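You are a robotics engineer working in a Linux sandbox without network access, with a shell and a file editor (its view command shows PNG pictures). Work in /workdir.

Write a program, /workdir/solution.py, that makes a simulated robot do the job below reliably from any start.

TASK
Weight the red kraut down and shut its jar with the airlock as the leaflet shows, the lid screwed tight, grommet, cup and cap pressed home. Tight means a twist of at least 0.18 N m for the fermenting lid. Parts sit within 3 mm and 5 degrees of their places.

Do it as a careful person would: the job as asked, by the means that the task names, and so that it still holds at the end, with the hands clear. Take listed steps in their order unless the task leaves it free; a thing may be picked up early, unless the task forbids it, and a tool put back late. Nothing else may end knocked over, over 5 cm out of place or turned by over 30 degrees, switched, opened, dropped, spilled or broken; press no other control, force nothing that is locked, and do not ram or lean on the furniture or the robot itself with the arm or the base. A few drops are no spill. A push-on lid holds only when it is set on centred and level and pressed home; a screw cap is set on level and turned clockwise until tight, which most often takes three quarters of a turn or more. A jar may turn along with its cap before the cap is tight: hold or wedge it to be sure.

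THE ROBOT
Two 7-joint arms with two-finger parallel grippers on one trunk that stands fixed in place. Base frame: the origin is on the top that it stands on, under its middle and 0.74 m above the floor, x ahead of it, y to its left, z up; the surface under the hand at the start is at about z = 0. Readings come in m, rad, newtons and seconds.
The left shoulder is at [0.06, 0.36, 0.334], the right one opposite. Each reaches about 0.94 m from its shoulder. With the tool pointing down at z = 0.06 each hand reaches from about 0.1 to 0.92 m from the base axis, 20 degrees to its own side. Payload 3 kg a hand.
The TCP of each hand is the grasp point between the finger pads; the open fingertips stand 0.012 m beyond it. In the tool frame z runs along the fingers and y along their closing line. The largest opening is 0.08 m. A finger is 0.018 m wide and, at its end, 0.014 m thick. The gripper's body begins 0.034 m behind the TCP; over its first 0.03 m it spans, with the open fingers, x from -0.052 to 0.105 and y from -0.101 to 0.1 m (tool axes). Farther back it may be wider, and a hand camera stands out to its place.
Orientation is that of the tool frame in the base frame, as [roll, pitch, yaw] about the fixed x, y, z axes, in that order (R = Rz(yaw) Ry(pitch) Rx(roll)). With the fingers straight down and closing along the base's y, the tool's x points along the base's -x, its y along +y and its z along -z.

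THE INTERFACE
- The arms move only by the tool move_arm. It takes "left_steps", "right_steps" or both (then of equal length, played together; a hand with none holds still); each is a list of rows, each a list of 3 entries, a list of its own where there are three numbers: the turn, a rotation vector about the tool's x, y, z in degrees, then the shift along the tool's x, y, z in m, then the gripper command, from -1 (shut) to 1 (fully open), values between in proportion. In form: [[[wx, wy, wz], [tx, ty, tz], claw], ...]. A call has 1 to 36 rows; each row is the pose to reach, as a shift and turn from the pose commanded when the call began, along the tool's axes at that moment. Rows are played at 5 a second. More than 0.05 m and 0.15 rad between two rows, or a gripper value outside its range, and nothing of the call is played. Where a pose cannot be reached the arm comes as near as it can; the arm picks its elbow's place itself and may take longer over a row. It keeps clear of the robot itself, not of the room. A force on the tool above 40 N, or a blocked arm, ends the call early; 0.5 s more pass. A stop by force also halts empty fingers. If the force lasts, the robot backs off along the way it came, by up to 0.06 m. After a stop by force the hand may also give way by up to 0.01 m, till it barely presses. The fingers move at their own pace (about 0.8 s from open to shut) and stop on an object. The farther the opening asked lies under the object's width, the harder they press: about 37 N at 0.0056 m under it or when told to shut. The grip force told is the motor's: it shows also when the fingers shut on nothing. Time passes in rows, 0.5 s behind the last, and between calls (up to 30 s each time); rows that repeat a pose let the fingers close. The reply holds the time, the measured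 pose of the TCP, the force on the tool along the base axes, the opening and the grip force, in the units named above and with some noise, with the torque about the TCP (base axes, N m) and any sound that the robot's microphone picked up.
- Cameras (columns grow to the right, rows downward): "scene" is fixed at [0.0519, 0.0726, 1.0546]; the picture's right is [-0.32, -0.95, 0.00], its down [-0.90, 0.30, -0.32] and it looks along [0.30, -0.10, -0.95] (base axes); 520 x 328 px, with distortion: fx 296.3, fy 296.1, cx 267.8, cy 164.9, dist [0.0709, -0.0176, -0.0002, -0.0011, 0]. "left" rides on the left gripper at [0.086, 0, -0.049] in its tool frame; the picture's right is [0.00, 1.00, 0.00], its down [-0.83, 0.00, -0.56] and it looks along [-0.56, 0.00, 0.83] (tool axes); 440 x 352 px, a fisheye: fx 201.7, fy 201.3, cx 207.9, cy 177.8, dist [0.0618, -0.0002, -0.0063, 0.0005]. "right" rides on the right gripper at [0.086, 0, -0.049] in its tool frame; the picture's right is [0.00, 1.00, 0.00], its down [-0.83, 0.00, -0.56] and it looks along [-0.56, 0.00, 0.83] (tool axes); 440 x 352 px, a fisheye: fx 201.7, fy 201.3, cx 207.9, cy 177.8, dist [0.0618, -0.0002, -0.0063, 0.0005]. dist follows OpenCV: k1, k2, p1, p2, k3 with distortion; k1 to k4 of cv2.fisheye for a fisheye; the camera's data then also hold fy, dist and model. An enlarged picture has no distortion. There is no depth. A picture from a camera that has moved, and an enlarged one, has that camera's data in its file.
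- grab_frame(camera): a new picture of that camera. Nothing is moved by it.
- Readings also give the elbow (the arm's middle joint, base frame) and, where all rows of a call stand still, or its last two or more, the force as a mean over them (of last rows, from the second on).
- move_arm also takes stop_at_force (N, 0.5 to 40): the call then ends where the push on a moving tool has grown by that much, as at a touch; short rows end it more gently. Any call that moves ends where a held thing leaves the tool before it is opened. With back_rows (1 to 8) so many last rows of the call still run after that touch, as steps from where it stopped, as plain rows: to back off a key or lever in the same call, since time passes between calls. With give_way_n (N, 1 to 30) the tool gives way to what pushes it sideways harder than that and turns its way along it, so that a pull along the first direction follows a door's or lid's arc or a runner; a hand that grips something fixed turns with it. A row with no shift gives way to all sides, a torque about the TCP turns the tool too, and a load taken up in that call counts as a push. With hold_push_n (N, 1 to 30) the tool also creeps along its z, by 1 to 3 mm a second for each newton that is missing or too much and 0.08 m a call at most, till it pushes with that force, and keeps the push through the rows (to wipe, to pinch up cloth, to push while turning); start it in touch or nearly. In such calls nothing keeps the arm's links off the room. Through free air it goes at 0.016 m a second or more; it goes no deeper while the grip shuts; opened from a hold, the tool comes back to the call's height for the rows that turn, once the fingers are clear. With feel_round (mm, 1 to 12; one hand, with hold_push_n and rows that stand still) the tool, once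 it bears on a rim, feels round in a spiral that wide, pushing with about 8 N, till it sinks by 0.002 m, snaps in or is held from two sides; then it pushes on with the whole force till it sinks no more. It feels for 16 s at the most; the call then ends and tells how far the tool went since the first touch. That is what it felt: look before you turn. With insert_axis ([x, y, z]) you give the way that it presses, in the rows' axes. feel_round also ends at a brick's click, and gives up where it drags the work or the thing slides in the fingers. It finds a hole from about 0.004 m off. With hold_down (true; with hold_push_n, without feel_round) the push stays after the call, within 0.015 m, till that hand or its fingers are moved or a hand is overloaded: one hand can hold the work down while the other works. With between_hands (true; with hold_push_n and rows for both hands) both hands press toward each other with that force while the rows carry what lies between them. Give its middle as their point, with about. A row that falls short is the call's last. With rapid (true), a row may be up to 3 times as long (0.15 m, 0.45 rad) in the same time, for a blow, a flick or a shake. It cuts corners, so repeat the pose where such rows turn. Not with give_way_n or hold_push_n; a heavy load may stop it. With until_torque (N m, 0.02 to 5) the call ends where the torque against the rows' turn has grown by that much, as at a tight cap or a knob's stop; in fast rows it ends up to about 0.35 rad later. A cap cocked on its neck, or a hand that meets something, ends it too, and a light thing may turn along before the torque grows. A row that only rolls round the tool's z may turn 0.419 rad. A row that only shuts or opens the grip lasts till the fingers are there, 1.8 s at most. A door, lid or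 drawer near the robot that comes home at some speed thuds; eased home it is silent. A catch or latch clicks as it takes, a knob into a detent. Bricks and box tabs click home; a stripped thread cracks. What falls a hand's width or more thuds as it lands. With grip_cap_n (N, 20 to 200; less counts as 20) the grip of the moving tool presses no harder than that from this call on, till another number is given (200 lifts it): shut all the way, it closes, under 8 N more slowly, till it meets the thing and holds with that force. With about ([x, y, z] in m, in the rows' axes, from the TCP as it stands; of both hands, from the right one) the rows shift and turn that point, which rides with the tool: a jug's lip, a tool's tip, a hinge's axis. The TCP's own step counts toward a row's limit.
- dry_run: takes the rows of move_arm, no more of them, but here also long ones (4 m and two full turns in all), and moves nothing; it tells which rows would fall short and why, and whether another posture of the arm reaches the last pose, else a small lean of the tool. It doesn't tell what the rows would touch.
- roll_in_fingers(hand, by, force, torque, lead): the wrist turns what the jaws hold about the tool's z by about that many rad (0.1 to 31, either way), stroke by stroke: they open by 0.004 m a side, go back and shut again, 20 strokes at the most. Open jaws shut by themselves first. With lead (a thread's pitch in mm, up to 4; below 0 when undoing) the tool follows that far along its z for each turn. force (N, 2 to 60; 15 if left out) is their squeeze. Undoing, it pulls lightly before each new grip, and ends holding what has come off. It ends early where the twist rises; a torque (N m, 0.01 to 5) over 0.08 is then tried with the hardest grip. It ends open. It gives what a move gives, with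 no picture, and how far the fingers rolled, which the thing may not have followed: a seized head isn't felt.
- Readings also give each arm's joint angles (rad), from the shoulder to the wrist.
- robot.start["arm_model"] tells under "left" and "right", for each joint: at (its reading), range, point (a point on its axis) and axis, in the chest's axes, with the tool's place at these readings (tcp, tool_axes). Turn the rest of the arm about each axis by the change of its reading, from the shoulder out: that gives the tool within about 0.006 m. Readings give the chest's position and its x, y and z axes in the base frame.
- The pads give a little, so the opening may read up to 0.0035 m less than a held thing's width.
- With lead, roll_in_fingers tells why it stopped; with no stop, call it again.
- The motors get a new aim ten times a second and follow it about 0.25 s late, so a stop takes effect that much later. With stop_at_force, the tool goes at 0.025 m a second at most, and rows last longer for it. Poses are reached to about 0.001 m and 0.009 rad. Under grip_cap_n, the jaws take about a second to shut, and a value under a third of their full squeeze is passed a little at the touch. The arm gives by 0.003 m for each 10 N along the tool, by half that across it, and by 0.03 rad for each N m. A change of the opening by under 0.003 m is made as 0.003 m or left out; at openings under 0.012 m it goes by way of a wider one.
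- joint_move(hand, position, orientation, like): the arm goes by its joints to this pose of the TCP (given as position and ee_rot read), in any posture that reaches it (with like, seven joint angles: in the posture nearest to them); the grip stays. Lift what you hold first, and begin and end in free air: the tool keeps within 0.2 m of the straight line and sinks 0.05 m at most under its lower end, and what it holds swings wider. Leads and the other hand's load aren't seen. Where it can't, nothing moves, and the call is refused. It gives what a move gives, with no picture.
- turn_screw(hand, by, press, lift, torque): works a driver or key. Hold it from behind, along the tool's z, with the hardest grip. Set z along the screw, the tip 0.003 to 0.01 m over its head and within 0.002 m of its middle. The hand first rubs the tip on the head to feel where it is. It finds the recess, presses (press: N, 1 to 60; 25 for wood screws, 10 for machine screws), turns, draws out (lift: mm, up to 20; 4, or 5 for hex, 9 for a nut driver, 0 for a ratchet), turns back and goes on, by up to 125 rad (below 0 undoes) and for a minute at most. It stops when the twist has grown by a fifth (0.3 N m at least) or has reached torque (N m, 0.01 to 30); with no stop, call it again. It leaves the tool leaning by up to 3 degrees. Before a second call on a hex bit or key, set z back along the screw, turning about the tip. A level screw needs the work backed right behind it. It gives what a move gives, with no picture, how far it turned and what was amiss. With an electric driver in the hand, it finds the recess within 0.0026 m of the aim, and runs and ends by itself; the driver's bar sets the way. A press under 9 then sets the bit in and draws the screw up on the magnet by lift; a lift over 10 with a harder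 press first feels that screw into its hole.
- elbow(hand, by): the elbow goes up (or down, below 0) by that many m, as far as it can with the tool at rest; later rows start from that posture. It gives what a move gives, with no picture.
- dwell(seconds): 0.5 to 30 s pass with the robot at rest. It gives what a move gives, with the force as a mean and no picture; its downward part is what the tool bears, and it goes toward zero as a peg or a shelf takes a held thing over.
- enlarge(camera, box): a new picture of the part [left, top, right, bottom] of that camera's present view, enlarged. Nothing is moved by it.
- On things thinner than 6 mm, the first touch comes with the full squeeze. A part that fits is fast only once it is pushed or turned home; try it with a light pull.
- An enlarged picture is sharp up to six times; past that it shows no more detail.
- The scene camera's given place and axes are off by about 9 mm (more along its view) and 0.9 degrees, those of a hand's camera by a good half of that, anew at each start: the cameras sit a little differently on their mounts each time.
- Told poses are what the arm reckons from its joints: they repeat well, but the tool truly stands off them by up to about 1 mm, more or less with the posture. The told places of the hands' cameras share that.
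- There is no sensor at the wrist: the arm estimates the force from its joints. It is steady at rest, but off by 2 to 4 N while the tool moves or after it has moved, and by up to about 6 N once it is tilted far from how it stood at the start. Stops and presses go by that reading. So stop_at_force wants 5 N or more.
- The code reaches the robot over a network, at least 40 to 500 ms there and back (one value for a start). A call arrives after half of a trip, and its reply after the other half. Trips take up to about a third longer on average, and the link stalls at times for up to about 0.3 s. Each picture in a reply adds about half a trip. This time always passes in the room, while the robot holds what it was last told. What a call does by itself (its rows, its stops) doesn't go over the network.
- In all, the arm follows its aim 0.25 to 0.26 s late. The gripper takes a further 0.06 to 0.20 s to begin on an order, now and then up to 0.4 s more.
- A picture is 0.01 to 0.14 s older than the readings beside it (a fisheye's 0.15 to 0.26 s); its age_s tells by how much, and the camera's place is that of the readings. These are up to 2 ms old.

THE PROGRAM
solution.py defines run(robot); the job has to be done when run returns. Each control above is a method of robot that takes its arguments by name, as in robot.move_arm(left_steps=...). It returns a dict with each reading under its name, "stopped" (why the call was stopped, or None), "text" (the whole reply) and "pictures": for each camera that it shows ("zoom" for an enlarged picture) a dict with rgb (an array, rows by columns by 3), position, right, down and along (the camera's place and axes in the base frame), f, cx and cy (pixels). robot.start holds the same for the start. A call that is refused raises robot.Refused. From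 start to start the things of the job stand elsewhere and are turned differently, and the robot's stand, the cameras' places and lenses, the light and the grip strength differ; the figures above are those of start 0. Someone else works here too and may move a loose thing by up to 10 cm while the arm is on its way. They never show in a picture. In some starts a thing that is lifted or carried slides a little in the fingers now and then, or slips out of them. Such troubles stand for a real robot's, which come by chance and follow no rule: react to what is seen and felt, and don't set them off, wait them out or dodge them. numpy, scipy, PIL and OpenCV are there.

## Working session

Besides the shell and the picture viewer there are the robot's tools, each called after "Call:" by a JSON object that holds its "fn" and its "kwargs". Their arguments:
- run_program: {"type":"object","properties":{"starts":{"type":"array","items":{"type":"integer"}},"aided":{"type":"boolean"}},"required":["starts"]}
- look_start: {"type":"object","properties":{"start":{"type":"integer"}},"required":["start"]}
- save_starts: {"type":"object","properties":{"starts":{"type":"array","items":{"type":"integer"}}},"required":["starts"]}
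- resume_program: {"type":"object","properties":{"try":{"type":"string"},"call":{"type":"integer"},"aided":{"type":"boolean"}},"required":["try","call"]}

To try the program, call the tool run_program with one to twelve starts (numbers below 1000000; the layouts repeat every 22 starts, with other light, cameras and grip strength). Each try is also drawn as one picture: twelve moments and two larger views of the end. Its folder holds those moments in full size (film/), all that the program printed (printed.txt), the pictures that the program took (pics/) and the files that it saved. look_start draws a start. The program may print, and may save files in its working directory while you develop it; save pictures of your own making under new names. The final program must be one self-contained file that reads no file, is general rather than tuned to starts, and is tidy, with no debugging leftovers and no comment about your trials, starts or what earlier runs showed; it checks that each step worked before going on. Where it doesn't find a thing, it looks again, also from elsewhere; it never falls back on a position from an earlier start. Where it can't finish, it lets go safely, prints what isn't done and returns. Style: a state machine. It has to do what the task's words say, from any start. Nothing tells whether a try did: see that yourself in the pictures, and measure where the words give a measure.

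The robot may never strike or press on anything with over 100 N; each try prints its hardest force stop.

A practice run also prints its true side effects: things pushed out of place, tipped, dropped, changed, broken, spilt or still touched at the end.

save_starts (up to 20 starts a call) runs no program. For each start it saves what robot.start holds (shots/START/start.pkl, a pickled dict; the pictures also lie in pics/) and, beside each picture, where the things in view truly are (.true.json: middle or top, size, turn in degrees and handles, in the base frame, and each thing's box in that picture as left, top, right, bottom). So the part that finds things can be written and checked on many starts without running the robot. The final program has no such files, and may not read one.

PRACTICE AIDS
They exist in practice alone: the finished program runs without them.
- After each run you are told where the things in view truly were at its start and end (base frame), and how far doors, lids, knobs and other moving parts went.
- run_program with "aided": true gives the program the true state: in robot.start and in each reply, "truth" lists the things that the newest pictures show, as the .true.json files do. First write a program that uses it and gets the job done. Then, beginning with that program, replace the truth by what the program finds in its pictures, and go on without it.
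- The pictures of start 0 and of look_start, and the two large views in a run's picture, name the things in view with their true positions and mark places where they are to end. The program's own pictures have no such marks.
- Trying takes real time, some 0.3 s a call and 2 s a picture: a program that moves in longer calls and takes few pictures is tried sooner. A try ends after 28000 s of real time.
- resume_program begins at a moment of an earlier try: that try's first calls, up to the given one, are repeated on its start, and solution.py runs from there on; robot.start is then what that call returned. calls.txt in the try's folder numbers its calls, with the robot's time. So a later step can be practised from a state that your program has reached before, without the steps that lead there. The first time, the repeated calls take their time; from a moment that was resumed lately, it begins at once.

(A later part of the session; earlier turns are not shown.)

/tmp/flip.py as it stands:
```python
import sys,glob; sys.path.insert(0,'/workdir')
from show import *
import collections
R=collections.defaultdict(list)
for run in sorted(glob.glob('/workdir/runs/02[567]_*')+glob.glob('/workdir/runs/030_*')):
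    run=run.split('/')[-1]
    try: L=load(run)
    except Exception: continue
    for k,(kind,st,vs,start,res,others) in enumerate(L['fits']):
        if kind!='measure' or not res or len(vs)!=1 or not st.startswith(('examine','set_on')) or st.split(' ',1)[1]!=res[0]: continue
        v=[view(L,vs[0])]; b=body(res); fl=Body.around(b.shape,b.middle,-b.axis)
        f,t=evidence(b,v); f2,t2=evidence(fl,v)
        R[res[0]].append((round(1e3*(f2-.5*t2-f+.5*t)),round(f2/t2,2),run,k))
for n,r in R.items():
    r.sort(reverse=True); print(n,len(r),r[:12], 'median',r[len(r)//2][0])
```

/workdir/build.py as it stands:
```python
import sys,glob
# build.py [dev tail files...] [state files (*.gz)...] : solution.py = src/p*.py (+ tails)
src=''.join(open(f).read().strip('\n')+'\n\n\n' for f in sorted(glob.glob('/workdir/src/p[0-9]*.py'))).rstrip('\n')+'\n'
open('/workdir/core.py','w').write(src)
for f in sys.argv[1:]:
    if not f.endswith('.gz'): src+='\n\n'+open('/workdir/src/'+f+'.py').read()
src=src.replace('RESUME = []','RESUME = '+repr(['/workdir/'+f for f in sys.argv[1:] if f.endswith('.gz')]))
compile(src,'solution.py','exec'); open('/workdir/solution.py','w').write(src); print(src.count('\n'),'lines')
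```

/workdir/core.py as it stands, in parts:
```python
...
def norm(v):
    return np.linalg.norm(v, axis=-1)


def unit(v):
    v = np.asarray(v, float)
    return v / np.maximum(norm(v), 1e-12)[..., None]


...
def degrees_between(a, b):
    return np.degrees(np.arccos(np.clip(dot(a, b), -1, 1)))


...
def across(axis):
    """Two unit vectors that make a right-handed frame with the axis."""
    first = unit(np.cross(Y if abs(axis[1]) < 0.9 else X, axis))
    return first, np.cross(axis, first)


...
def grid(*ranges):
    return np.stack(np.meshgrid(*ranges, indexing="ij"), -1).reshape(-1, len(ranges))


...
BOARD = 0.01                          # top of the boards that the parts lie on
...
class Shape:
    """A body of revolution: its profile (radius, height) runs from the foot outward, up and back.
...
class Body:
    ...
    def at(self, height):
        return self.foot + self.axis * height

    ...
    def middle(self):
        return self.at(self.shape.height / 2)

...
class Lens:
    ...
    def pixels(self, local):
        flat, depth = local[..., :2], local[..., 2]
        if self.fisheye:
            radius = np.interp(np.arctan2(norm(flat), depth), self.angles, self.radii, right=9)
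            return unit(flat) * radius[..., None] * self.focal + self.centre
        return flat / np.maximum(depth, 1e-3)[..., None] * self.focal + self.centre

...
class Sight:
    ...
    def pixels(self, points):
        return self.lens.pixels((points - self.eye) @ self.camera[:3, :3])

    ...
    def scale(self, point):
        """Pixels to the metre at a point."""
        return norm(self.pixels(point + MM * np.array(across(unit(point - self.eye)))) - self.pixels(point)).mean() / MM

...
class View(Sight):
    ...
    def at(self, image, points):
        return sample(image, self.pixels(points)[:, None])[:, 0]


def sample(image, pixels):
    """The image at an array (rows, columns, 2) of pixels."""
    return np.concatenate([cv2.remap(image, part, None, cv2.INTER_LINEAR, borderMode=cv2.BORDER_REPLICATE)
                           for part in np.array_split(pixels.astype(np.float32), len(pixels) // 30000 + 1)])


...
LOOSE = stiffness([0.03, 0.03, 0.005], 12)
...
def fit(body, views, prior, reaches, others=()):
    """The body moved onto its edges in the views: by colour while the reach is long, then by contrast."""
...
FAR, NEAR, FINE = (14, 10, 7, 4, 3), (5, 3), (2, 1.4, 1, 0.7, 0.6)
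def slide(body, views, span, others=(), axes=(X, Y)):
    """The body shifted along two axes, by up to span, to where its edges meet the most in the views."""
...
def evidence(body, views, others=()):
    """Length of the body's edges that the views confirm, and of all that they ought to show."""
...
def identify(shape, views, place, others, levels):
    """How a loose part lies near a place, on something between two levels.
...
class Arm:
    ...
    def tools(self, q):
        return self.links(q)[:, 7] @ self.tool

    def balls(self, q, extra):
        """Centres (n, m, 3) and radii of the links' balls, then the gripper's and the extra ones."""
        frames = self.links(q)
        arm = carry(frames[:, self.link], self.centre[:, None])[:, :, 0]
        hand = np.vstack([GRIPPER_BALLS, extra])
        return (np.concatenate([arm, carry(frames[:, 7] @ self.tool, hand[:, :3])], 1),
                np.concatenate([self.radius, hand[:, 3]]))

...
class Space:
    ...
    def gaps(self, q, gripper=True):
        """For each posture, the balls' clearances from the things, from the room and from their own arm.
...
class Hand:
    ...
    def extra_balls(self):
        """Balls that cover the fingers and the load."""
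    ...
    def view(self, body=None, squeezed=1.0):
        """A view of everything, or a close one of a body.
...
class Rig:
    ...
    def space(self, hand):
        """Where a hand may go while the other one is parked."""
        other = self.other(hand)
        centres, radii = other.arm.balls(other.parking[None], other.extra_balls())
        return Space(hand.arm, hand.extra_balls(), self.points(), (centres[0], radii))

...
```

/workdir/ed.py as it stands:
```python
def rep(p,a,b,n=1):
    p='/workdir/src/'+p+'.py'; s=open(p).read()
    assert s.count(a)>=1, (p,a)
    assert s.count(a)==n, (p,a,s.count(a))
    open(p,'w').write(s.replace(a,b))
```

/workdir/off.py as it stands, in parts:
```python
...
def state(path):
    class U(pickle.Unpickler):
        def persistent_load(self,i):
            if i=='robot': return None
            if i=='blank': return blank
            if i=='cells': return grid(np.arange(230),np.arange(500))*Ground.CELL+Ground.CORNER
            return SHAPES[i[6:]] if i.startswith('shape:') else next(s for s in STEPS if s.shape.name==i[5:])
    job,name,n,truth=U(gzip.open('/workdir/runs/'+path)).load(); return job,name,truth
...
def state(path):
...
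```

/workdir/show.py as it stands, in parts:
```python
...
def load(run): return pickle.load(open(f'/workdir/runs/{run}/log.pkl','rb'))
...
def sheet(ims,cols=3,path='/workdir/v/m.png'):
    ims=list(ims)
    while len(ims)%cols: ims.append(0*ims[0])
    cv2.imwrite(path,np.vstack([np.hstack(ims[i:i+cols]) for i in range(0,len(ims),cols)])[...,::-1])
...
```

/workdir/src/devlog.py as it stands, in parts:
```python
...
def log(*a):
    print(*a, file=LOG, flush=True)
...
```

```bash
cd /workdir && cat ed.py && cp core.py /tmp/core_old.py && python3 - <<'E'
from ed import rep
rep('p2b_find', """    scored = []
    for guess in guesses:
        body = fit(slide(guess, views, 0.015, others), views, LOOSE, FINE, others)
        found, total = evidence(body, views, others)
""", """    sharp = [view for view in views if view.scale(place) > 0.45 * max(each.scale(place) for each in views)]
    scored = []
    for guess in guesses:
        body = fit(slide(guess, views, 0.015, others), views, LOOSE, FINE, others)
        found, total = evidence(body, sharp, others)
""")
E
python3 build.py devlog && cat > /tmp/idall.py <<'E'
import sys,glob; sys.path.insert(0,'/workdir')
from show import *
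from multiprocessing import Pool
np.set_printoptions(precision=1, suppress=True, linewidth=200)
NAMES = {'packing disc':'packing disc','weight':'pickling weight','seal':'jar seal','lid':'fermenting lid','grommet':'rubber grommet','cup':'airlock cup','bell':'airlock bell','cap':'airlock cap'}
def one(run):
    out=[]
    try: L=load(run)
    except Exception: return out
    for k,(kind,st,vs,start,res,others) in enumerate(L['fits']):
        if kind!='identify' or len(vs)<2 or res[0] not in NAMES or st.split(' ',1)[1]!=res[0]: continue
        v=[view(L,i) for i in vs]; b=body(res); s=body(start); o=[body(x) for x in others]
        if max(x.scale(b.middle) for x in v)<1.3*min(x.scale(b.middle) for x in v): continue
        if b.middle[2]>0.06: continue
        n,m=identify(b.shape,v,s.middle,o,(0,BOARD))
        th=v[0].truth.get(NAMES[res[0]],{})
        e=lambda x: norm(x.middle-th['centre'])*1e3 if 'centre' in th else -1
        out.append((res[0],run,k,len(vs),round(m*1e3),round(degrees_between(n.axis,b.axis)),round(e(b),1),round(e(n),1),round(b.tilt),round(n.tilt),th.get('tilt'),th.get('yaw'),round(np.degrees(np.arctan2(n.axis[1],n.axis[0])))))
    return out
runs=[r.split('/')[-1] for r in sorted(glob.glob('/workdir/runs/02[567]_*')+glob.glob('/workdir/runs/030_*'))]
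with Pool(2) as p: R=sum(p.map(one,runs,1),[])
pickle.dump(R,open('/tmp/idall.pkl','wb'))
for name in NAMES:
    r=[x for x in R if x[0]==name]; print(name,len(r),'margins',np.percentile([x[4] for x in r],[0,10,25,50]),'err old/new',np.percentile([x[6] for x in r],[50,90]),np.percentile([x[7] for x in r],[50,90]))
    for x in r:
        if x[5]>10 or x[4]<20 or (name=='bell' and 45<x[9]<135): print('   ',*x[1:])
E
OMP_NUM_THREADS=1 timeout 570 python3 /tmp/idall.py
```

```text
def rep(p,a,b,n=1):
    p='/workdir/src/'+p+'.py'; s=open(p).read()
    assert s.count(a)>=1, (p,a)
    assert s.count(a)==n, (p,a,s.count(a))
    open(p,'w').write(s.replace(a,b))
2025 lines
packing disc 54 margins [239.  251.5 293.  330. ] err old/new [1.1 1.9] [1.1 1.9]
weight 41 margins [ 72. 130. 141. 154.] err old/new [0.8 2.4] [0.8 2.4]
    026_start1 11 2 72 175 80.6 77.5 11 172 0 134.0 -113
    026_start1 12 3 130 171 80.5 77.8 11 177 0 134.0 -143
seal 36 margins [404. 431. 442. 459.] err old/new [1.  1.6] [1.  1.6]
lid 41 margins [207. 385. 412. 428.] err old/new [0.9 1.6] [0.9 1.6]
grommet 123 margins [ 0.   4.  21.5 62. ] err old/new [  1.4 534.7] [  1.4 527.1]
    025_start1 146 2 170 156 6.2 1.2 99 58 58 -38.0 80
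    026_start17 92 2 4 89 574.9 572.7 87 1 0 -85.0 -173
    026_start17 95 2 9 178 467.8 479.6 88 91 0 -85.0 75
    026_start17 96 3 22 178 468.1 479.9 87 92 0 -85.0 77
    026_start17 99 3 12 0 527.8 527.8 50 50 0 -85.0 32
    026_start17 101 2 13 63 482.0 485.6 173 112 0 -85.0 -169
    026_start17 102 3 5 88 490.8 483.7 88 3 0 -85.0 177
    026_start17 104 2 3 176 484.1 481.8 1 175 0 -85.0 -96
    026_start17 105 3 1 0 490.6 490.6 99 99 0 -85.0 67
    026_start17 107 2 4 0 486.6 486.6 108 108 0 -85.0 76
    026_start17 108 3 17 137 484.9 482.6 79 84 0 -85.0 30
    026_start17 110 2 0 69 478.6 478.7 60 64 0 -85.0 64
    026_start17 111 3 4 0 483.8 483.8 48 48 0 -85.0 105
    026_start17 113 2 3 162 480.8 491.5 66 98 0 -85.0 73
    026_start17 114 3 0 65 492.5 482.4 110 174 0 -85.0 65
    026_start17 116 2 31 173 477.4 473.8 81 103 0 -85.0 -120
    026_start17 117 3 3 51 475.2 488.2 49 4 0 -85.0 100
    026_start17 120 3 1 4 481.1 484.9 2 2 0 -85.0 43
    026_start17 122 2 0 38 478.8 478.3 91 58 0 -85.0 -89
    026_start17 123 3 9 165 485.4 475.6 120 70 0 -85.0 -108
    026_start17 132 2 1 95 579.4 586.2 70 53 0 -85.0 32
    026_start17 133 3 8 173 578.4 578.4 111 62 0 -85.0 -79
    026_start17 135 2 49 16 526.0 527.2 84 91 0 -85.0 22
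    026_start17 137 4 10 32 541.7 525.1 86 91 0 -85.0 21
    026_start17 140 3 11 174 596.3 595.1 174 6 0 -85.0 3
    026_start17 142 2 11 0 541.5 541.5 54 54 0 -85.0 -150
    026_start17 143 3 14 28 551.0 544.2 55 63 0 -85.0 -172
    026_start17 146 2 10 0 478.0 478.0 98 98 0 -85.0 -124
    026_start2 110 2 4 176 599.0 592.4 80 99 0 104.0 -175
    026_start2 111 3 10 9 599.5 609.7 6 3 0 104.0 158
    026_start2 141 3 13 0 481.9 481.9 110 110 0 101.0 75
    026_start2 143 2 3 113 536.4 548.4 83 90 0 101.0 124
    026_start2 144 3 21 45 547.5 525.7 52 7 0 101.0 -62
cup 40 margins [  1.   56.7  95.  113.5] err old/new [  1.1 139.5] [  1.1 141.9]
    030_start28 63 3 59 23 168.7 167.4 90 99 90 -94.0 -67
    030_start28 65 2 13 158 222.7 247.1 90 89 90 -94.0 -110
    030_start36 70 2 54 12 121.5 139.1 100 88 90 -70.0 91
    030_start36 71 3 1 169 136.4 137.9 110 80 90 -70.0 68
bell 41 margins [0. 1. 3. 9.] err old/new [0.9 1.8] [0.8 1.6]
    025_start5 83 2 28 6 6.3 2.3 97 92 90 -8.0 82
    025_start5 88 2 22 0 1.8 1.8 90 90 90 -10.0 80
    025_start6 83 2 1 180 0.7 0.7 90 89 90 -179.0 91
    025_start6 84 3 41 0 0.5 0.5 93 93 90 -179.0 -89
    025_start6 88 2 7 0 0.8 0.8 89 89 90 -130.0 -40
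    026_start10 91 2 7 0 1.3 1.3 1 1 0 -15.0 156
    026_start11 91 2 10 0 0.6 0.6 0 0 0 114.0 63
    026_start12 85 2 7 0 1.0 1.0 1 1 0 -114.0 150
    026_start14 88 2 1 180 0.5 0.6 1 179 0 93.0 -137
    026_start3 81 2 8 0 0.8 0.8 1 1 0 -143.0 -164
    026_start4 84 2 7 0 0.6 0.6 0 0 0 -31.0 8
    026_start7 77 2 8 0 0.6 0.6 0 0 0 75.0 91
    026_start8 80 2 12 0 0.7 0.7 1 1 0 170.0 107
    027_start13 87 2 8 0 0.9 0.9 0 0 0 -108.0 134
    027_start15 72 2 9 0 0.5 0.5 1 1 0 -93.0 122
    027_start16 83 2 15 0 1.1 1.1 0 0 0 -176.0 -164
    027_start18 76 2 12 0 1.3 1.3 0 1 0 176.0 5
    027_start19 83 2 14 0 0.8 0.8 0 0 0 -109.0 0
    027_start22 97 2 2 0 0.8 0.8 1 1 0 38.0 -171
    027_start23 103 2 13 0 0.6 0.6 0 0 0 122.0 136
    027_start39 90 2 9 0 0.2 0.2 0 0 0 80.0 135
    030_start25 101 2 12 0 0.6 0.6 0 0 0 -143.0 179
    030_start27 86 2 3 0 1.1 1.1 89 89 90 -8.0 82
    030_start27 90 2 11 180 1.6 1.4 91 89 90 -40.0 50
    030_start27 93 2 14 179 1.2 0.2 89 91 90 -74.0 15
    030_start27 110 2 0 0 0.6 0.6 89 89 90 110.0 -161
    030_start27 120 2 14 180 1.2 0.7 92 89 90 130.0 -140
    030_start28 80 2 47 0 1.5 1.5 91 91 90 -179.0 -89
    030_start28 83 2 0 180 1.2 1.2 90 90 90 47.0 -43
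    030_start28 84 3 2 180 1.4 1.2 89 91 90 47.0 137
    030_start28 85 4 1 180 1.4 1.4 90 91 90 47.0 137
    030_start28 86 5 2 0 1.2 1.2 92 92 90 47.0 137
    030_start28 88 2 0 178 2.4 1.5 89 89 90 47.0 -43
    030_start28 92 2 20 180 0.5 0.6 90 91 90 110.0 -160
    030_start28 105 2 1 0 1.6 1.6 87 87 90 150.0 -120
    030_start29 81 2 9 0 0.9 0.9 0 0 0 75.0 58
    030_start31 89 2 15 0 0.7 0.7 0 0 0 -84.0 122
    030_start36 85 2 9 0 0.8 0.8 1 0 0 93.0 179
cap 28 margins [12.  23.9 39.8 47. ] err old/new [1.  1.7] [1.1 1.7]
    026_start11 100 2 12 0 0.4 0.3 19 19 18 -77.0 89
    027_start15 81 2 13 0 1.1 1.1 1 1 0 -141.0 69
    030_start36 95 2 19 0 0.9 0.9 1 1 0 -146.0 -81
```

```bash
cd /workdir && cat > /tmp/bellv.py <<'E'
import sys,glob; sys.path.insert(0,'/workdir')
from show import *
ims=[]
for run,ks in (('030_start27',(86,90,93,110,120)),('030_start28',(80,83,84,85,86,88,92,105)),('025_start6',(83,84,88)),('026_start14',(88,)),('027_start22',(97,))):
    L=load(run)
    for k in ks:
        kind,st,vs,start,res,others=L['fits'][k]; v=view(L,vs[-2]); b=body(res)
        end=max((b.at(0),b.at(b.shape.height)),key=lambda p:-norm(p-v.eye))
        ax=unit(end-b.middle); a,c=across(ax)
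        g=grid(np.linspace(-12,12,240),np.linspace(-12,12,240))*1e-3
        im=sample(v.raw,v.pixels(end+g@np.array([a,c])).reshape(240,240,2)).copy()
        cv2.putText(im,f'{run[4:]} {k} {degrees_between(ax,unit(v.eye-end)):.0f}deg',(2,12),0,.42,(255,255,255),1,cv2.LINE_AA); ims.append(im)
sheet(ims,6)
E
python3 /tmp/bellv.py && echo ok
```

```text
ok
```

View /workdir/v/m.png

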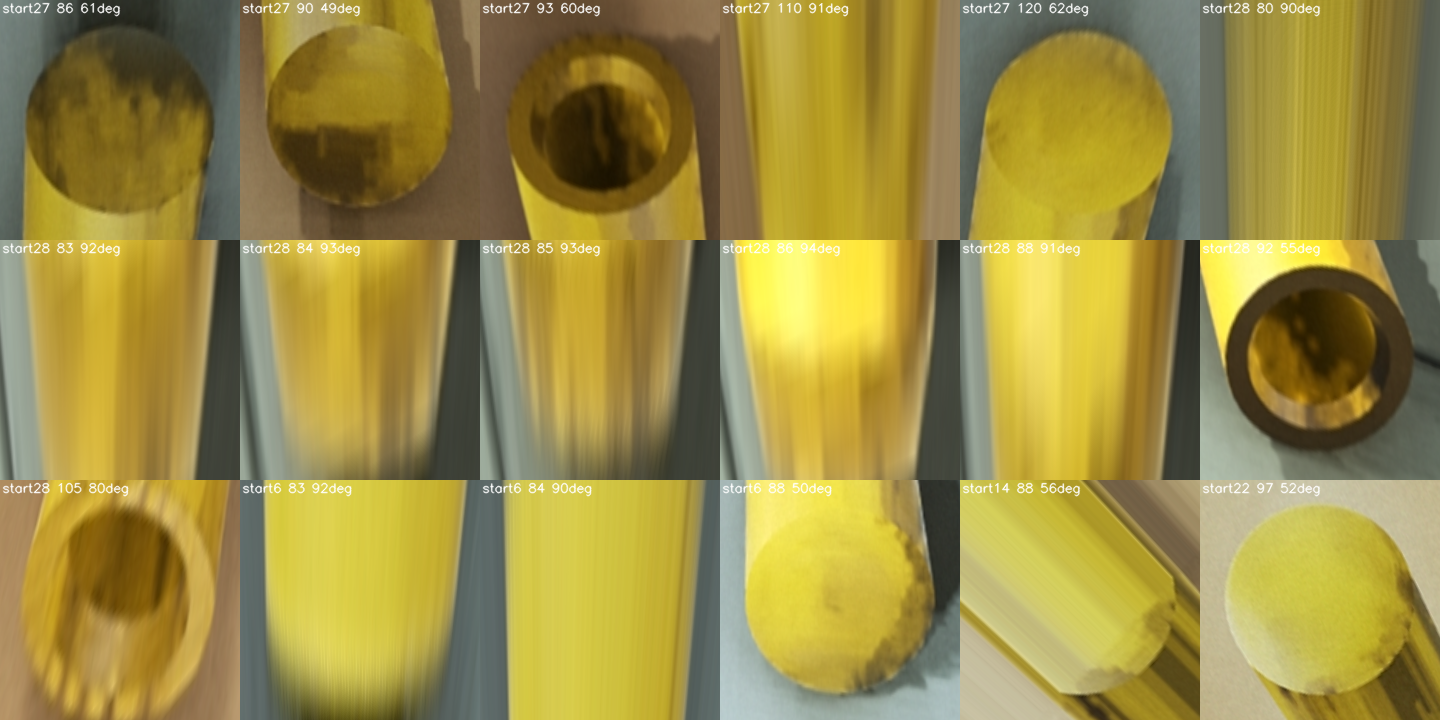

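```bash
cd /workdir && python3 - <<'E'
from ed import rep
rep('p1_things', """BELL = Shape("bell", "yellow", [(6.8, 0), (9.5, 0), (9.5, 37.5), (0, 37.5), (0, 35), (6.8, 35), (6.8, 0)], lies=(90,))""",
"""BELL = Shape("bell", "yellow", [(7.2, 0), (9.5, 0), (9.5, 37.5), (0, 37.5), (0, 35), (6.1, 35), (6.1, 1.3), (7.2, 0)],
             lies=(90,))""")
rep('p5_lookout', """                costs += 3 * norm(body.axis[:2]) * (1 - abs(bearing @ body.axis))
""", """                costs += 10 * norm(body.axis[:2]) * (1 - abs(unit(eyes - body.middle) @ body.axis))
""")
E
python3 build.py devlog && sed -i "s/if b.middle\[2\]>0.06: continue/if b.middle[2]>0.06 or res[0]!='bell': continue/; s/^for name in NAMES:/for name in ['bell']:/; s/x\[5\]>10 or x\[4\]<20 or/True or/" /tmp/idall.py && OMP_NUM_THREADS=1 timeout 570 python3 /tmp/idall.py; python3 /tmp/flip.py | grep -A0 "^bell" | sed 's/np.float64//g'
```

```text
2026 lines
bell 41 margins [ 0.  1.  9. 18.] err old/new [0.9 1.8] [0.8 1.5]
    025_start5 83 2 31 7 6.3 1.0 97 91 90 -8.0 82
    025_start5 88 2 28 0 1.8 1.7 90 90 90 -10.0 80
    025_start6 83 2 1 180 0.7 0.7 90 89 90 -179.0 91
    025_start6 84 3 44 0 0.5 0.5 93 93 90 -179.0 -89
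    025_start6 88 2 21 0 0.8 0.8 89 89 90 -130.0 -40
    025_start9 80 2 37 0 2.1 2.1 0 0 0 -72.0 159
    026_start10 91 2 14 0 1.3 1.3 1 1 0 -15.0 156
    026_start11 91 2 20 0 0.6 0.6 0 0 0 114.0 59
    026_start12 85 2 16 0 1.0 1.0 1 1 0 -114.0 150
    026_start14 88 2 4 180 0.5 0.6 1 179 0 93.0 -137
    026_start3 81 2 12 0 0.8 0.8 1 1 0 -143.0 -164
    026_start4 84 2 9 0 0.6 0.6 0 0 0 -31.0 8
    026_start7 77 2 16 0 0.6 0.7 0 0 0 75.0 91
    026_start8 80 2 23 0 0.7 0.7 1 1 0 170.0 109
    027_start13 87 2 22 0 0.9 0.9 0 0 0 -108.0 134
    027_start15 72 2 14 0 0.5 0.5 1 1 0 -93.0 122
    027_start16 83 2 19 0 1.1 1.1 0 0 0 -176.0 -171
    027_start18 76 2 18 0 1.3 1.3 0 0 0 176.0 7
    027_start19 83 2 23 0 0.8 0.8 0 0 0 -109.0 1
    027_start22 97 2 8 0 0.8 0.8 1 1 0 38.0 -171
    027_start23 103 2 26 0 0.6 0.6 0 0 0 122.0 136
    027_start39 90 2 21 0 0.2 0.2 0 0 0 80.0 135
    030_start24 77 2 38 5 2.3 1.9 7 5 0 94.0 -116
    030_start25 101 2 18 0 0.6 0.6 0 0 0 -143.0 179
    030_start27 86 2 1 180 1.1 1.1 89 91 90 -8.0 -98
    030_start27 90 2 17 180 1.6 1.4 91 89 90 -40.0 50
    030_start27 93 2 30 179 1.2 0.3 89 90 90 -74.0 15
    030_start27 110 2 0 179 0.6 0.6 89 91 90 110.0 19
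    030_start27 120 2 20 180 1.2 0.7 92 89 90 130.0 -140
    030_start28 80 2 49 0 1.5 1.5 91 91 90 -179.0 -89
    030_start28 83 2 0 180 1.2 1.2 90 90 90 47.0 -43
    030_start28 84 3 2 180 1.4 1.3 89 91 90 47.0 137
    030_start28 85 4 0 180 1.4 1.4 90 91 90 47.0 137
    030_start28 86 5 2 0 1.2 1.2 92 92 90 47.0 137
    030_start28 88 2 0 178 2.4 1.5 89 89 90 47.0 -43
    030_start28 92 2 37 180 0.5 0.6 90 91 90 110.0 -160
    030_start28 105 2 18 3 1.6 0.5 87 90 90 150.0 -120
    030_start29 81 2 16 0 0.9 0.9 0 0 0 75.0 63
    030_start31 86 2 40 0 0.8 0.8 0 0 0 -72.0 166
    030_start31 89 2 29 0 0.7 0.7 0 0 0 -84.0 122
    030_start36 85 2 16 0 0.8 0.8 1 0 0 93.0 180
bell 72 [(35, (0.95), '030_start27', 126), (34, (0.93), '030_start27', 99), (32, (0.93), '030_start28', 97), (32, (0.93), '030_start27', 97), (31, (0.92), '030_start28', 102), (31, (0.92), '030_start27', 122), (31, (0.91), '030_start28', 99), (30, (0.9), '030_start27', 128), (28, (0.91), '030_start27', 130), (28, (0.9), '030_start27', 107), (27, (0.9), '030_start27', 124), (27, (0.89), '030_start27', 104)] median -7
```

```bash
cd /workdir && sed -i "s/print(n,len(r),r\[:12\], 'median',r\[len(r)\/\/2\]\[0\])/print(n,[(x[0],x[2][2:].replace('_start',':')) for x in r[:30 if n=='bell' else 3]])/" /tmp/flip.py && python3 /tmp/flip.py | grep "^bell\|^cap\|^cup"
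```

```text
cup [(6, '7:19'), (-2, '0:31'), (-46, '7:19')]
bell [(35, '0:27'), (34, '0:27'), (32, '0:28'), (32, '0:27'), (31, '0:28'), (31, '0:27'), (31, '0:28'), (30, '0:27'), (28, '0:27'), (28, '0:27'), (27, '0:27'), (27, '0:27'), (27, '0:27'), (25, '0:27'), (25, '0:28'), (6, '0:36'), (5, '6:3'), (5, '7:18'), (4, '0:29'), (4, '7:22'), (4, '6:11'), (3, '6:11'), (1, '0:24'), (0, '0:27'), (0, '0:25'), (0, '7:22'), (-1, '6:14'), (-1, '6:7'), (-2, '0:24'), (-2, '6:3')]
cap [(-3, '5:5'), (-8, '0:28'), (-10, '5:5')]
```

```bash
cd /workdir && cat > /tmp/k36.py <<'E'
import sys; sys.path.insert(0,'/workdir')
from off import *
job,name,truth=state('030_start36/state_437.gz'); rig=job.rig; h=rig.hands[1]
L=pickle.load(open('/workdir/runs/030_start36/log.pkl','rb'))
print('leaflet',job.lookout.leaflet.frame[:3,3]*1e3, np.degrees(np.arctan2(job.lookout.leaflet.frame[1,0],job.lookout.leaflet.frame[0,0])), truth['kraut jar leaflet'])
for side,q0,like,q1 in L['hops']:
    t=h.arm.tools(like[None])[0]
    if side=='right' and norm(t[:3,3]-[.583,-.435,.086])<0.03:
        print('hop',q0.round(2).tolist(),like.round(2).tolist(),q1 if q1 is None else q1.round(2).tolist())
        sp=rig.space(h)
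        for q in (q0,like,q1):
            g=sp.gaps(q[None])[0]; c,r=h.arm.balls(q[None],h.extra_balls()); n=len(r)-5
            T=h.arm.tools(q[None])[0]
            print('  tool',T[:3,3]*1e3,'z',T[:3,2]*100,'x',T[:3,0]*100,'things',g[:n]*1e3)
        c,r=h.arm.balls(like[None],h.extra_balls()); print(np.c_[c[0],r][10:]*1e3)
E
python3 /tmp/k36.py; python3 show.py 030_start36 c3 s480 v95 v96 v97 v98 v100 v101 && echo ok
```

```text
leaflet [ 489. -164.    0.] 2.5783100780887045 {'name': 'kraut jar leaflet', 'centre': [0.582, -0.16, 0.133], 'size': [0.42, 0.193, 0.265], 'yaw': -88.0, 'tilt': 0, 'foot_top_z': [0.0, 0.265]}
hop [-0.1, -0.15, -0.09, 2.4, 0.09, 1.05, -1.09] [-0.19, 0.31, 0.01, 2.32, 0.31, 0.57, -2.02] [-0.21, 0.31, 0.03, 2.32, 0.3, 0.57, -2.0]
  tool [ 494.9 -433.6  264.7] z [-13.5  11.8 -98.4] x [-66.6 -74.6   0.2] things [364.3 439.3 511.2 586.2 587.6 602.  552.8 529.4 482.4 420.5 414.4 265.1 273.1 282.1 290.1 112.9 288.7 280.9 320.7 346.5 326.9 365.  403.3 443.7 247.1 266.  123.2 126.8]
  tool [ 569.2 -437.1  106.7] z [  0.   17.4 -98.5] x [  0.  -98.5 -17.4] things [360.5 432.8 502.  538.  538.4 511.2 442.3 406.6 342.2  83.5 249.1  39.3  37.2  48.4  72.6  18.9  99.  108.2  49.9  94.4  52.5  68.9  84.9 109.4  58.2  66.1  54.3  54.4]
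  tool [ 568.8 -437.4  106.6] z [ -0.3  17.2 -98.5] x [ -0.2 -98.5 -17.2] things [360.5 432.8 502.  537.7 538.7 511.2 442.3 406.5 342.   84.4 249.1  39.5  37.4  48.6  72.9  19.1  99.2 108.3  50.   94.5  52.5  68.8  84.7 109.1  58.6  66.5  54.6  54.6]
[[ 340.  -410.4  584.2   63. ]
 [ 385.5 -408.5  512.3   60. ]
 [ 445.  -360.9  461.6   45. ]
 [ 488.9 -353.9  397.2   45. ]
 [ 522.  -369.1  328.9   58. ]
 [ 489.7 -435.8  317.1   58. ]
 [ 639.2 -448.6  171.7   42. ]
 [ 594.2 -448.6  171.7   42. ]
 [ 544.2 -448.6  171.7   42. ]
 [ 499.2 -448.6  171.7   42. ]
 [ 569.2 -409.8  170.4   27. ]
 [ 569.2 -497.7  162.    30. ]
 [ 569.2 -530.3  151.2   33. ]
 [ 569.2 -458.   224.9   52. ]
 [ 514.2 -458.3  226.9   38. ]
 [ 624.2 -458.3  226.9   38. ]
 [ 569.2 -465.8  269.2   52. ]
 [ 569.2 -473.1  310.6   55. ]
 [ 569.2 -479.3  346.    50. ]
 [ 522.4 -436.8  104.7   14. ]
 [ 515.4 -440.6  126.4   18. ]
 [ 616.  -436.8  104.7   14. ]
 [ 623.  -440.6  126.4   18. ]]
hop [-0.21, 0.31, 0.03, 2.32, 0.3, 0.57, -2.0] [-0.41, 0.49, 0.18, 2.07, 0.33, 0.91, -2.09] [-0.3, 0.39, 0.1, 2.2, 0.31, 0.74, -2.05]
  tool [ 568.8 -436.9  106.6] z [ -0.3  17.2 -98.5] x [ -0.3 -98.5 -17.2] things [360.5 432.8 502.  537.7 538.7 511.2 442.3 406.5 342.   84.3 249.1  39.   36.9  48.1  72.4  18.6  98.7 108.3  49.5  94.1  52.1  68.4  84.2 108.7  58.1  66.   54.1  54.2]
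  tool [ 583.  -435.2   85.7] z [-18.5  39.4 -90.1] x [ -0.6 -91.7 -39.9] things [353.3 420.3 484.5 499.1 507.6 484.3 419.9 393.3 333.5  43.3  98.9  48.6  49.4  51.5  67.3  27.3  84.3  63.2  61.7  91.9  75.1  81.1  96.9 244.5  52.3  61.7  51.1  57.4]
  tool [ 575.2 -437.2   93.8] z [-10.2  27.  -95.7] x [  0.2 -96.2 -27.2] things [357.5 427.5 494.6 520.6 524.5 499.2 432.3 400.2 337.8  58.1 242.6  46.2  44.6  48.3  68.6  20.5 102.5  85.4  52.   89.9  63.2  69.6  84.1 106.8  56.   63.7  53.4  56.1]
[[ 375.7 -460.3  557.3   63. ]
 [ 427.6 -457.9  489.9   60. ]
 [ 495.6 -413.   448.3   45. ]
 [ 545.7 -405.9  388.5   45. ]
 [ 583.4 -419.6  322.3   58. ]
 [ 546.3 -481.8  302.7   58. ]
 [ 664.  -456.4  133.1   42. ]
 [ 619.7 -459.5  140.8   42. ]
 [ 570.6 -462.9  149.4   42. ]
 [ 526.4 -466.   157.1   42. ]
 [ 593.9 -423.2  153.1   27. ]
 [ 594.7 -506.6  124.3   30. ]
 [ 593.6 -535.8  106.2   33. ]
 [ 605.1 -482.4  193.8   52. ]
 [ 551.4 -487.   205.    38. ]
 [ 659.5 -479.5  186.1   38. ]
 [ 613.4 -500.2  234.3   52. ]
 [ 621.2 -516.7  272.1   55. ]
 [ 627.8 -530.9  304.5   50. ]
 [ 536.6 -437.6   91.9   14. ]
 [ 533.8 -446.8  112.9   18. ]
 [ 628.6 -431.2   75.9   14. ]
 [ 639.5 -439.4   94.5   18. ]]
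hop [-0.35, 0.24, 0.1, 2.3, 0.46, 0.59, -0.87] [-0.2, 0.31, 0.02, 2.32, 0.31, 0.57, -2.02] [-0.22, 0.31, 0.05, 2.32, 0.3, 0.56, -2.0]
  tool [ 581.8 -473.9  148.4] z [ 12.5  24.4 -96.2] x [-96.3 -20.4 -17.7] things [362.5 436.2 506.8 548.7 551.  532.  468.  442.1 382.8 303.7 283.5 145.2 106.1  66.   39.7  84.9 120.8 148.3 100.4  83.8 206.2 245.1 282.5 322.1  46.6  46.9 112.7 128.4]
  tool [ 568.4 -437.8  105.6] z [  0.   17.4 -98.5] x [  0.  -98.5 -17.4] things [360.5 432.7 501.9 537.7 538.3 510.6 441.6 405.8 341.2  83.7 248.   39.9  38.   49.1  73.2  19.7  99.7 107.1  50.5  95.   53.   69.5  85.5 109.8  59.   66.8  55.   55. ]
  tool [ 568.7 -437.2  106. ] z [  0.2  17.3 -98.5] x [  0.  -98.5 -17.3] things [360.5 432.8 502.  537.5 539.  510.8 441.8 406.1 341.5  84.9 248.1  39.3  37.4  48.6  72.8  19.2  99.1 107.6  50.1  94.7  52.5  69.2  85.3 109.7  58.4  66.3  54.4  54.4]
[[ 340.  -411.6  583.6   63. ]
 [ 385.2 -409.5  511.6   60. ]
 [ 444.6 -361.8  460.8   45. ]
 [ 488.2 -354.7  396.2   45. ]
 [ 521.2 -369.8  327.8   58. ]
 [ 488.9 -436.5  316.    58. ]
 [ 638.4 -449.3  170.6   42. ]
 [ 593.4 -449.3  170.6   42. ]
 [ 543.4 -449.3  170.6   42. ]
 [ 498.4 -449.3  170.6   42. ]
 [ 568.4 -410.4  169.3   27. ]
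 [ 568.4 -498.3  160.9   30. ]
 [ 568.4 -530.9  150.1   33. ]
 [ 568.4 -458.6  223.8   52. ]
 [ 513.4 -459.   225.7   38. ]
 [ 623.4 -459.   225.7   38. ]
 [ 568.4 -466.5  268.1   52. ]
 [ 568.4 -473.7  309.4   55. ]
 [ 568.4 -480.   344.9   50. ]
 [ 521.6 -437.5  103.6   14. ]
 [ 514.6 -441.3  125.3   18. ]
 [ 615.2 -437.5  103.6   14. ]
 [ 622.2 -441.3  125.3   18. ]]
hop [-0.22, 0.31, 0.05, 2.32, 0.3, 0.56, -2.0] [-0.31, 0.46, 0.1, 2.1, 0.32, 0.87, -2.05] [-0.26, 0.38, 0.06, 2.21, 0.32, 0.71, -2.03]
  tool [ 568.7 -437.2  106. ] z [  0.2  17.3 -98.5] x [ -0.1 -98.5 -17.3] things [360.5 432.8 502.  537.5 539.  510.8 441.8 406.1 341.5  84.9 248.1  39.4  37.4  48.6  72.7  19.2  99.1 107.6  50.1  94.7  52.6  69.2  85.3 109.7  58.4  66.2  54.4  54.5]
  tool [ 582.7 -431.    88.6] z [-18.2  33.  -92.6] x [ -1.2 -94.3 -33.4] things [354.7 422.7 487.8 507.  511.3 490.  424.9 395.4 334.8  39.4  90.7  41.4  41.8  43.2  60.6  18.3  92.1  73.1  50.   82.1  64.2  67.2  81.1 103.7  48.9  56.2  47.8  52.8]
  tool [ 576.5 -434.6   96.2] z [ -8.8  25.1 -96.4] x [ -0.5 -96.8 -25.2] things [358.  428.3 495.8 523.6 526.  501.4 434.2 401.5 338.8  59.2 244.4  43.1  41.   44.5  65.4  16.4  99.4  89.9  47.8  86.6  58.9  65.2  79.6 102.9  53.1  60.3  51.4  53.8]
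[[ 375.2 -439.5  563.    63. ]
 [ 426.2 -438.   494.9   60. ]
 [ 491.7 -392.2  450.4   45. ]
 [ 540.8 -385.8  389.8   45. ]
 [ 578.4 -400.8  323.7   58. ]
 [ 543.9 -465.4  307.5   58. ]
 [ 663.6 -449.4  137.4   42. ]
 [ 619.3 -451.6  145.3   42. ]
 [ 570.2 -454.   154.1   42. ]
 [ 525.9 -456.3  162.    42. ]
 [ 593.8 -414.4  155.    27. ]
 [ 594.  -499.6  132.1   30. ]
 [ 592.6 -530.   116.1   33. ]
 [ 604.6 -470.7  199.7   52. ]
 [ 550.9 -474.   211.2   38. ]
 [ 659.  -468.6  191.9   38. ]
 [ 612.8 -485.5  241.4   52. ]
 [ 620.4 -499.4  280.3   55. ]
 [ 627.  -511.3  313.6   50. ]
 [ 536.4 -432.7   95.    14. ]
 [ 533.5 -440.3  116.6   18. ]
 [ 628.4 -428.    78.5   14. ]
 [ 639.3 -435.    97.7   18. ]]
hop [-0.26, 0.29, -0.16, 2.2, 0.28, 0.86, -1.61] [-0.14, 0.34, -0.04, 2.26, 0.29, 0.63, -2.25] [-0.14, 0.34, -0.04, 2.26, 0.29, 0.63, -2.25]
  tool [ 538.9 -549.9  138.8] z [ -9.8  22.5 -96.9] x [-55.7 -81.9 -13.4] things [361.  433.6 503.2 543.6 539.  529.2 466.3 433.9 374.7 299.4 290.1 136.3 145.6 155.9 165.2 163.1 155.1 142.7 193.1 220.4 197.7 236.7 274.4 314.3 122.5 141.2 103.2 119.1]
  tool [ 575.1 -437.3  104.8] z [ -4.5  16.8 -98.5] x [ 25.5 -95.1 -17.4] things [359.6 431.2 499.7 533.8 532.6 508.7 440.6 404.4 340.6  72.2 250.2  22.5  30.9  50.   78.9  20.1  96.1 106.3  44.9  95.8  38.   61.6  75.4  99.9  67.1  74.1  42.6  41. ]
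  tool [ 575.4 -437.4  104.9] z [ -4.4  16.4 -98.5] x [ 26.1 -95.  -17. ] things [359.6 431.2 499.8 533.9 532.6 508.7 440.6 404.3 340.4  72.5 250.2  21.9  30.5  49.9  79.   20.   95.9 106.8  44.6  95.7  37.3  61.1  74.9  99.4  67.3  74.3  42.3  40.7]
[[ 349.  -407.1  581.7   63. ]
 [ 395.7 -406.4  510.6   60. ]
 [ 455.  -359.   459.4   45. ]
 [ 499.8 -353.   395.6   45. ]
 [ 534.5 -369.6  328.4   58. ]
 [ 504.1 -437.4  318.2   58. ]
 [ 645.7 -430.3  169.8   42. ]
 [ 602.2 -441.9  169.8   42. ]
 [ 553.9 -454.9  169.8   42. ]
 [ 510.5 -466.5  169.8   42. ]
 [ 568.  -410.9  168.5   27. ]
 [ 590.8 -495.8  160.1   30. ]
 [ 599.2 -527.3  149.3   33. ]
 [ 580.5 -457.5  223.    52. ]
 [ 527.5 -472.   224.9   38. ]
 [ 633.7 -443.6  224.9   38. ]
 [ 582.5 -465.   267.3   52. ]
 [ 584.4 -472.1  308.6   55. ]
 [ 586.  -478.1  344.1   50. ]
 [ 529.8 -449.1  102.8   14. ]
 [ 524.  -454.6  124.5   18. ]
 [ 620.2 -424.9  102.8   14. ]
 [ 628.  -426.8  124.5   18. ]]
hop [-0.14, 0.34, -0.04, 2.26, 0.29, 0.63, -2.25] [-0.3, 0.4, 0.07, 2.23, 0.56, 0.71, -2.32] [-0.31, 0.4, 0.09, 2.23, 0.55, 0.7, -2.31]
  tool [ 575.4 -437.3  104.9] z [ -4.3  16.5 -98.5] x [ 25.8 -95.1 -17.1] things [359.6 431.2 499.8 533.9 532.6 508.7 440.6 404.4 340.5  72.4 250.2  22.1  30.6  49.8  78.8  19.9  95.9 106.7  44.6  95.6  37.5  61.2  75.1  99.6  67.1  74.1  42.4  40.8]
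  tool [ 570.4 -435.6   84.8] z [ -2.   38.8 -92.1] x [  5.  -92.  -38.9] things [357.2 427.  493.9 519.7 522.4 493.5 425.8 397.6 335.   58.4 230.8  49.   49.   54.8  74.6  28.   85.3  64.4  65.4 103.2  74.5  88.8 210.5 248.7  50.6  64.4  49.9  54.5]
  tool [ 571.5 -434.6   85.4] z [ -2.   38.6 -92.2] x [  5.2 -92.1 -38.6] things [357.2 427.  493.9 519.4 522.8 493.7 426.  397.9 335.3  58.3 231.1  47.9  47.9  53.6  73.3  26.6  86.   65.3  64.  101.8  73.1  87.3 211.3 249.5  50.3  63.3  49.   53.5]
[[ 359.1 -436.7  566.5   63. ]
 [ 406.4 -437.2  495.8   60. ]
 [ 478.4 -400.8  452.6   45. ]
 [ 525.2 -397.1  390.    45. ]
 [ 555.8 -411.   320.2   58. ]
 [ 507.4 -464.2  298.8   58. ]
 [ 641.7 -457.5  145.7   42. ]
 [ 596.7 -459.9  145.6   42. ]
 [ 546.8 -462.6  145.6   42. ]
 [ 501.9 -465.   145.6   42. ]
 [ 569.7 -423.2  153.    27. ]
 [ 574.3 -506.9  125.3   30. ]
 [ 575.9 -536.2  107.4   33. ]
 [ 572.9 -482.2  195.4   52. ]
 [ 518.  -486.   197.2   38. ]
 [ 627.8 -480.   197.3   38. ]
 [ 573.8 -499.7  236.8   52. ]
 [ 574.6 -516.   275.5   55. ]
 [ 575.4 -530.   308.7   50. ]
 [ 523.7 -437.4   82.9   14. ]
 [ 517.1 -446.3  103.2   18. ]
 [ 617.1 -432.3   83.    14. ]
 [ 624.6 -440.5  103.3   18. ]]
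ok
```

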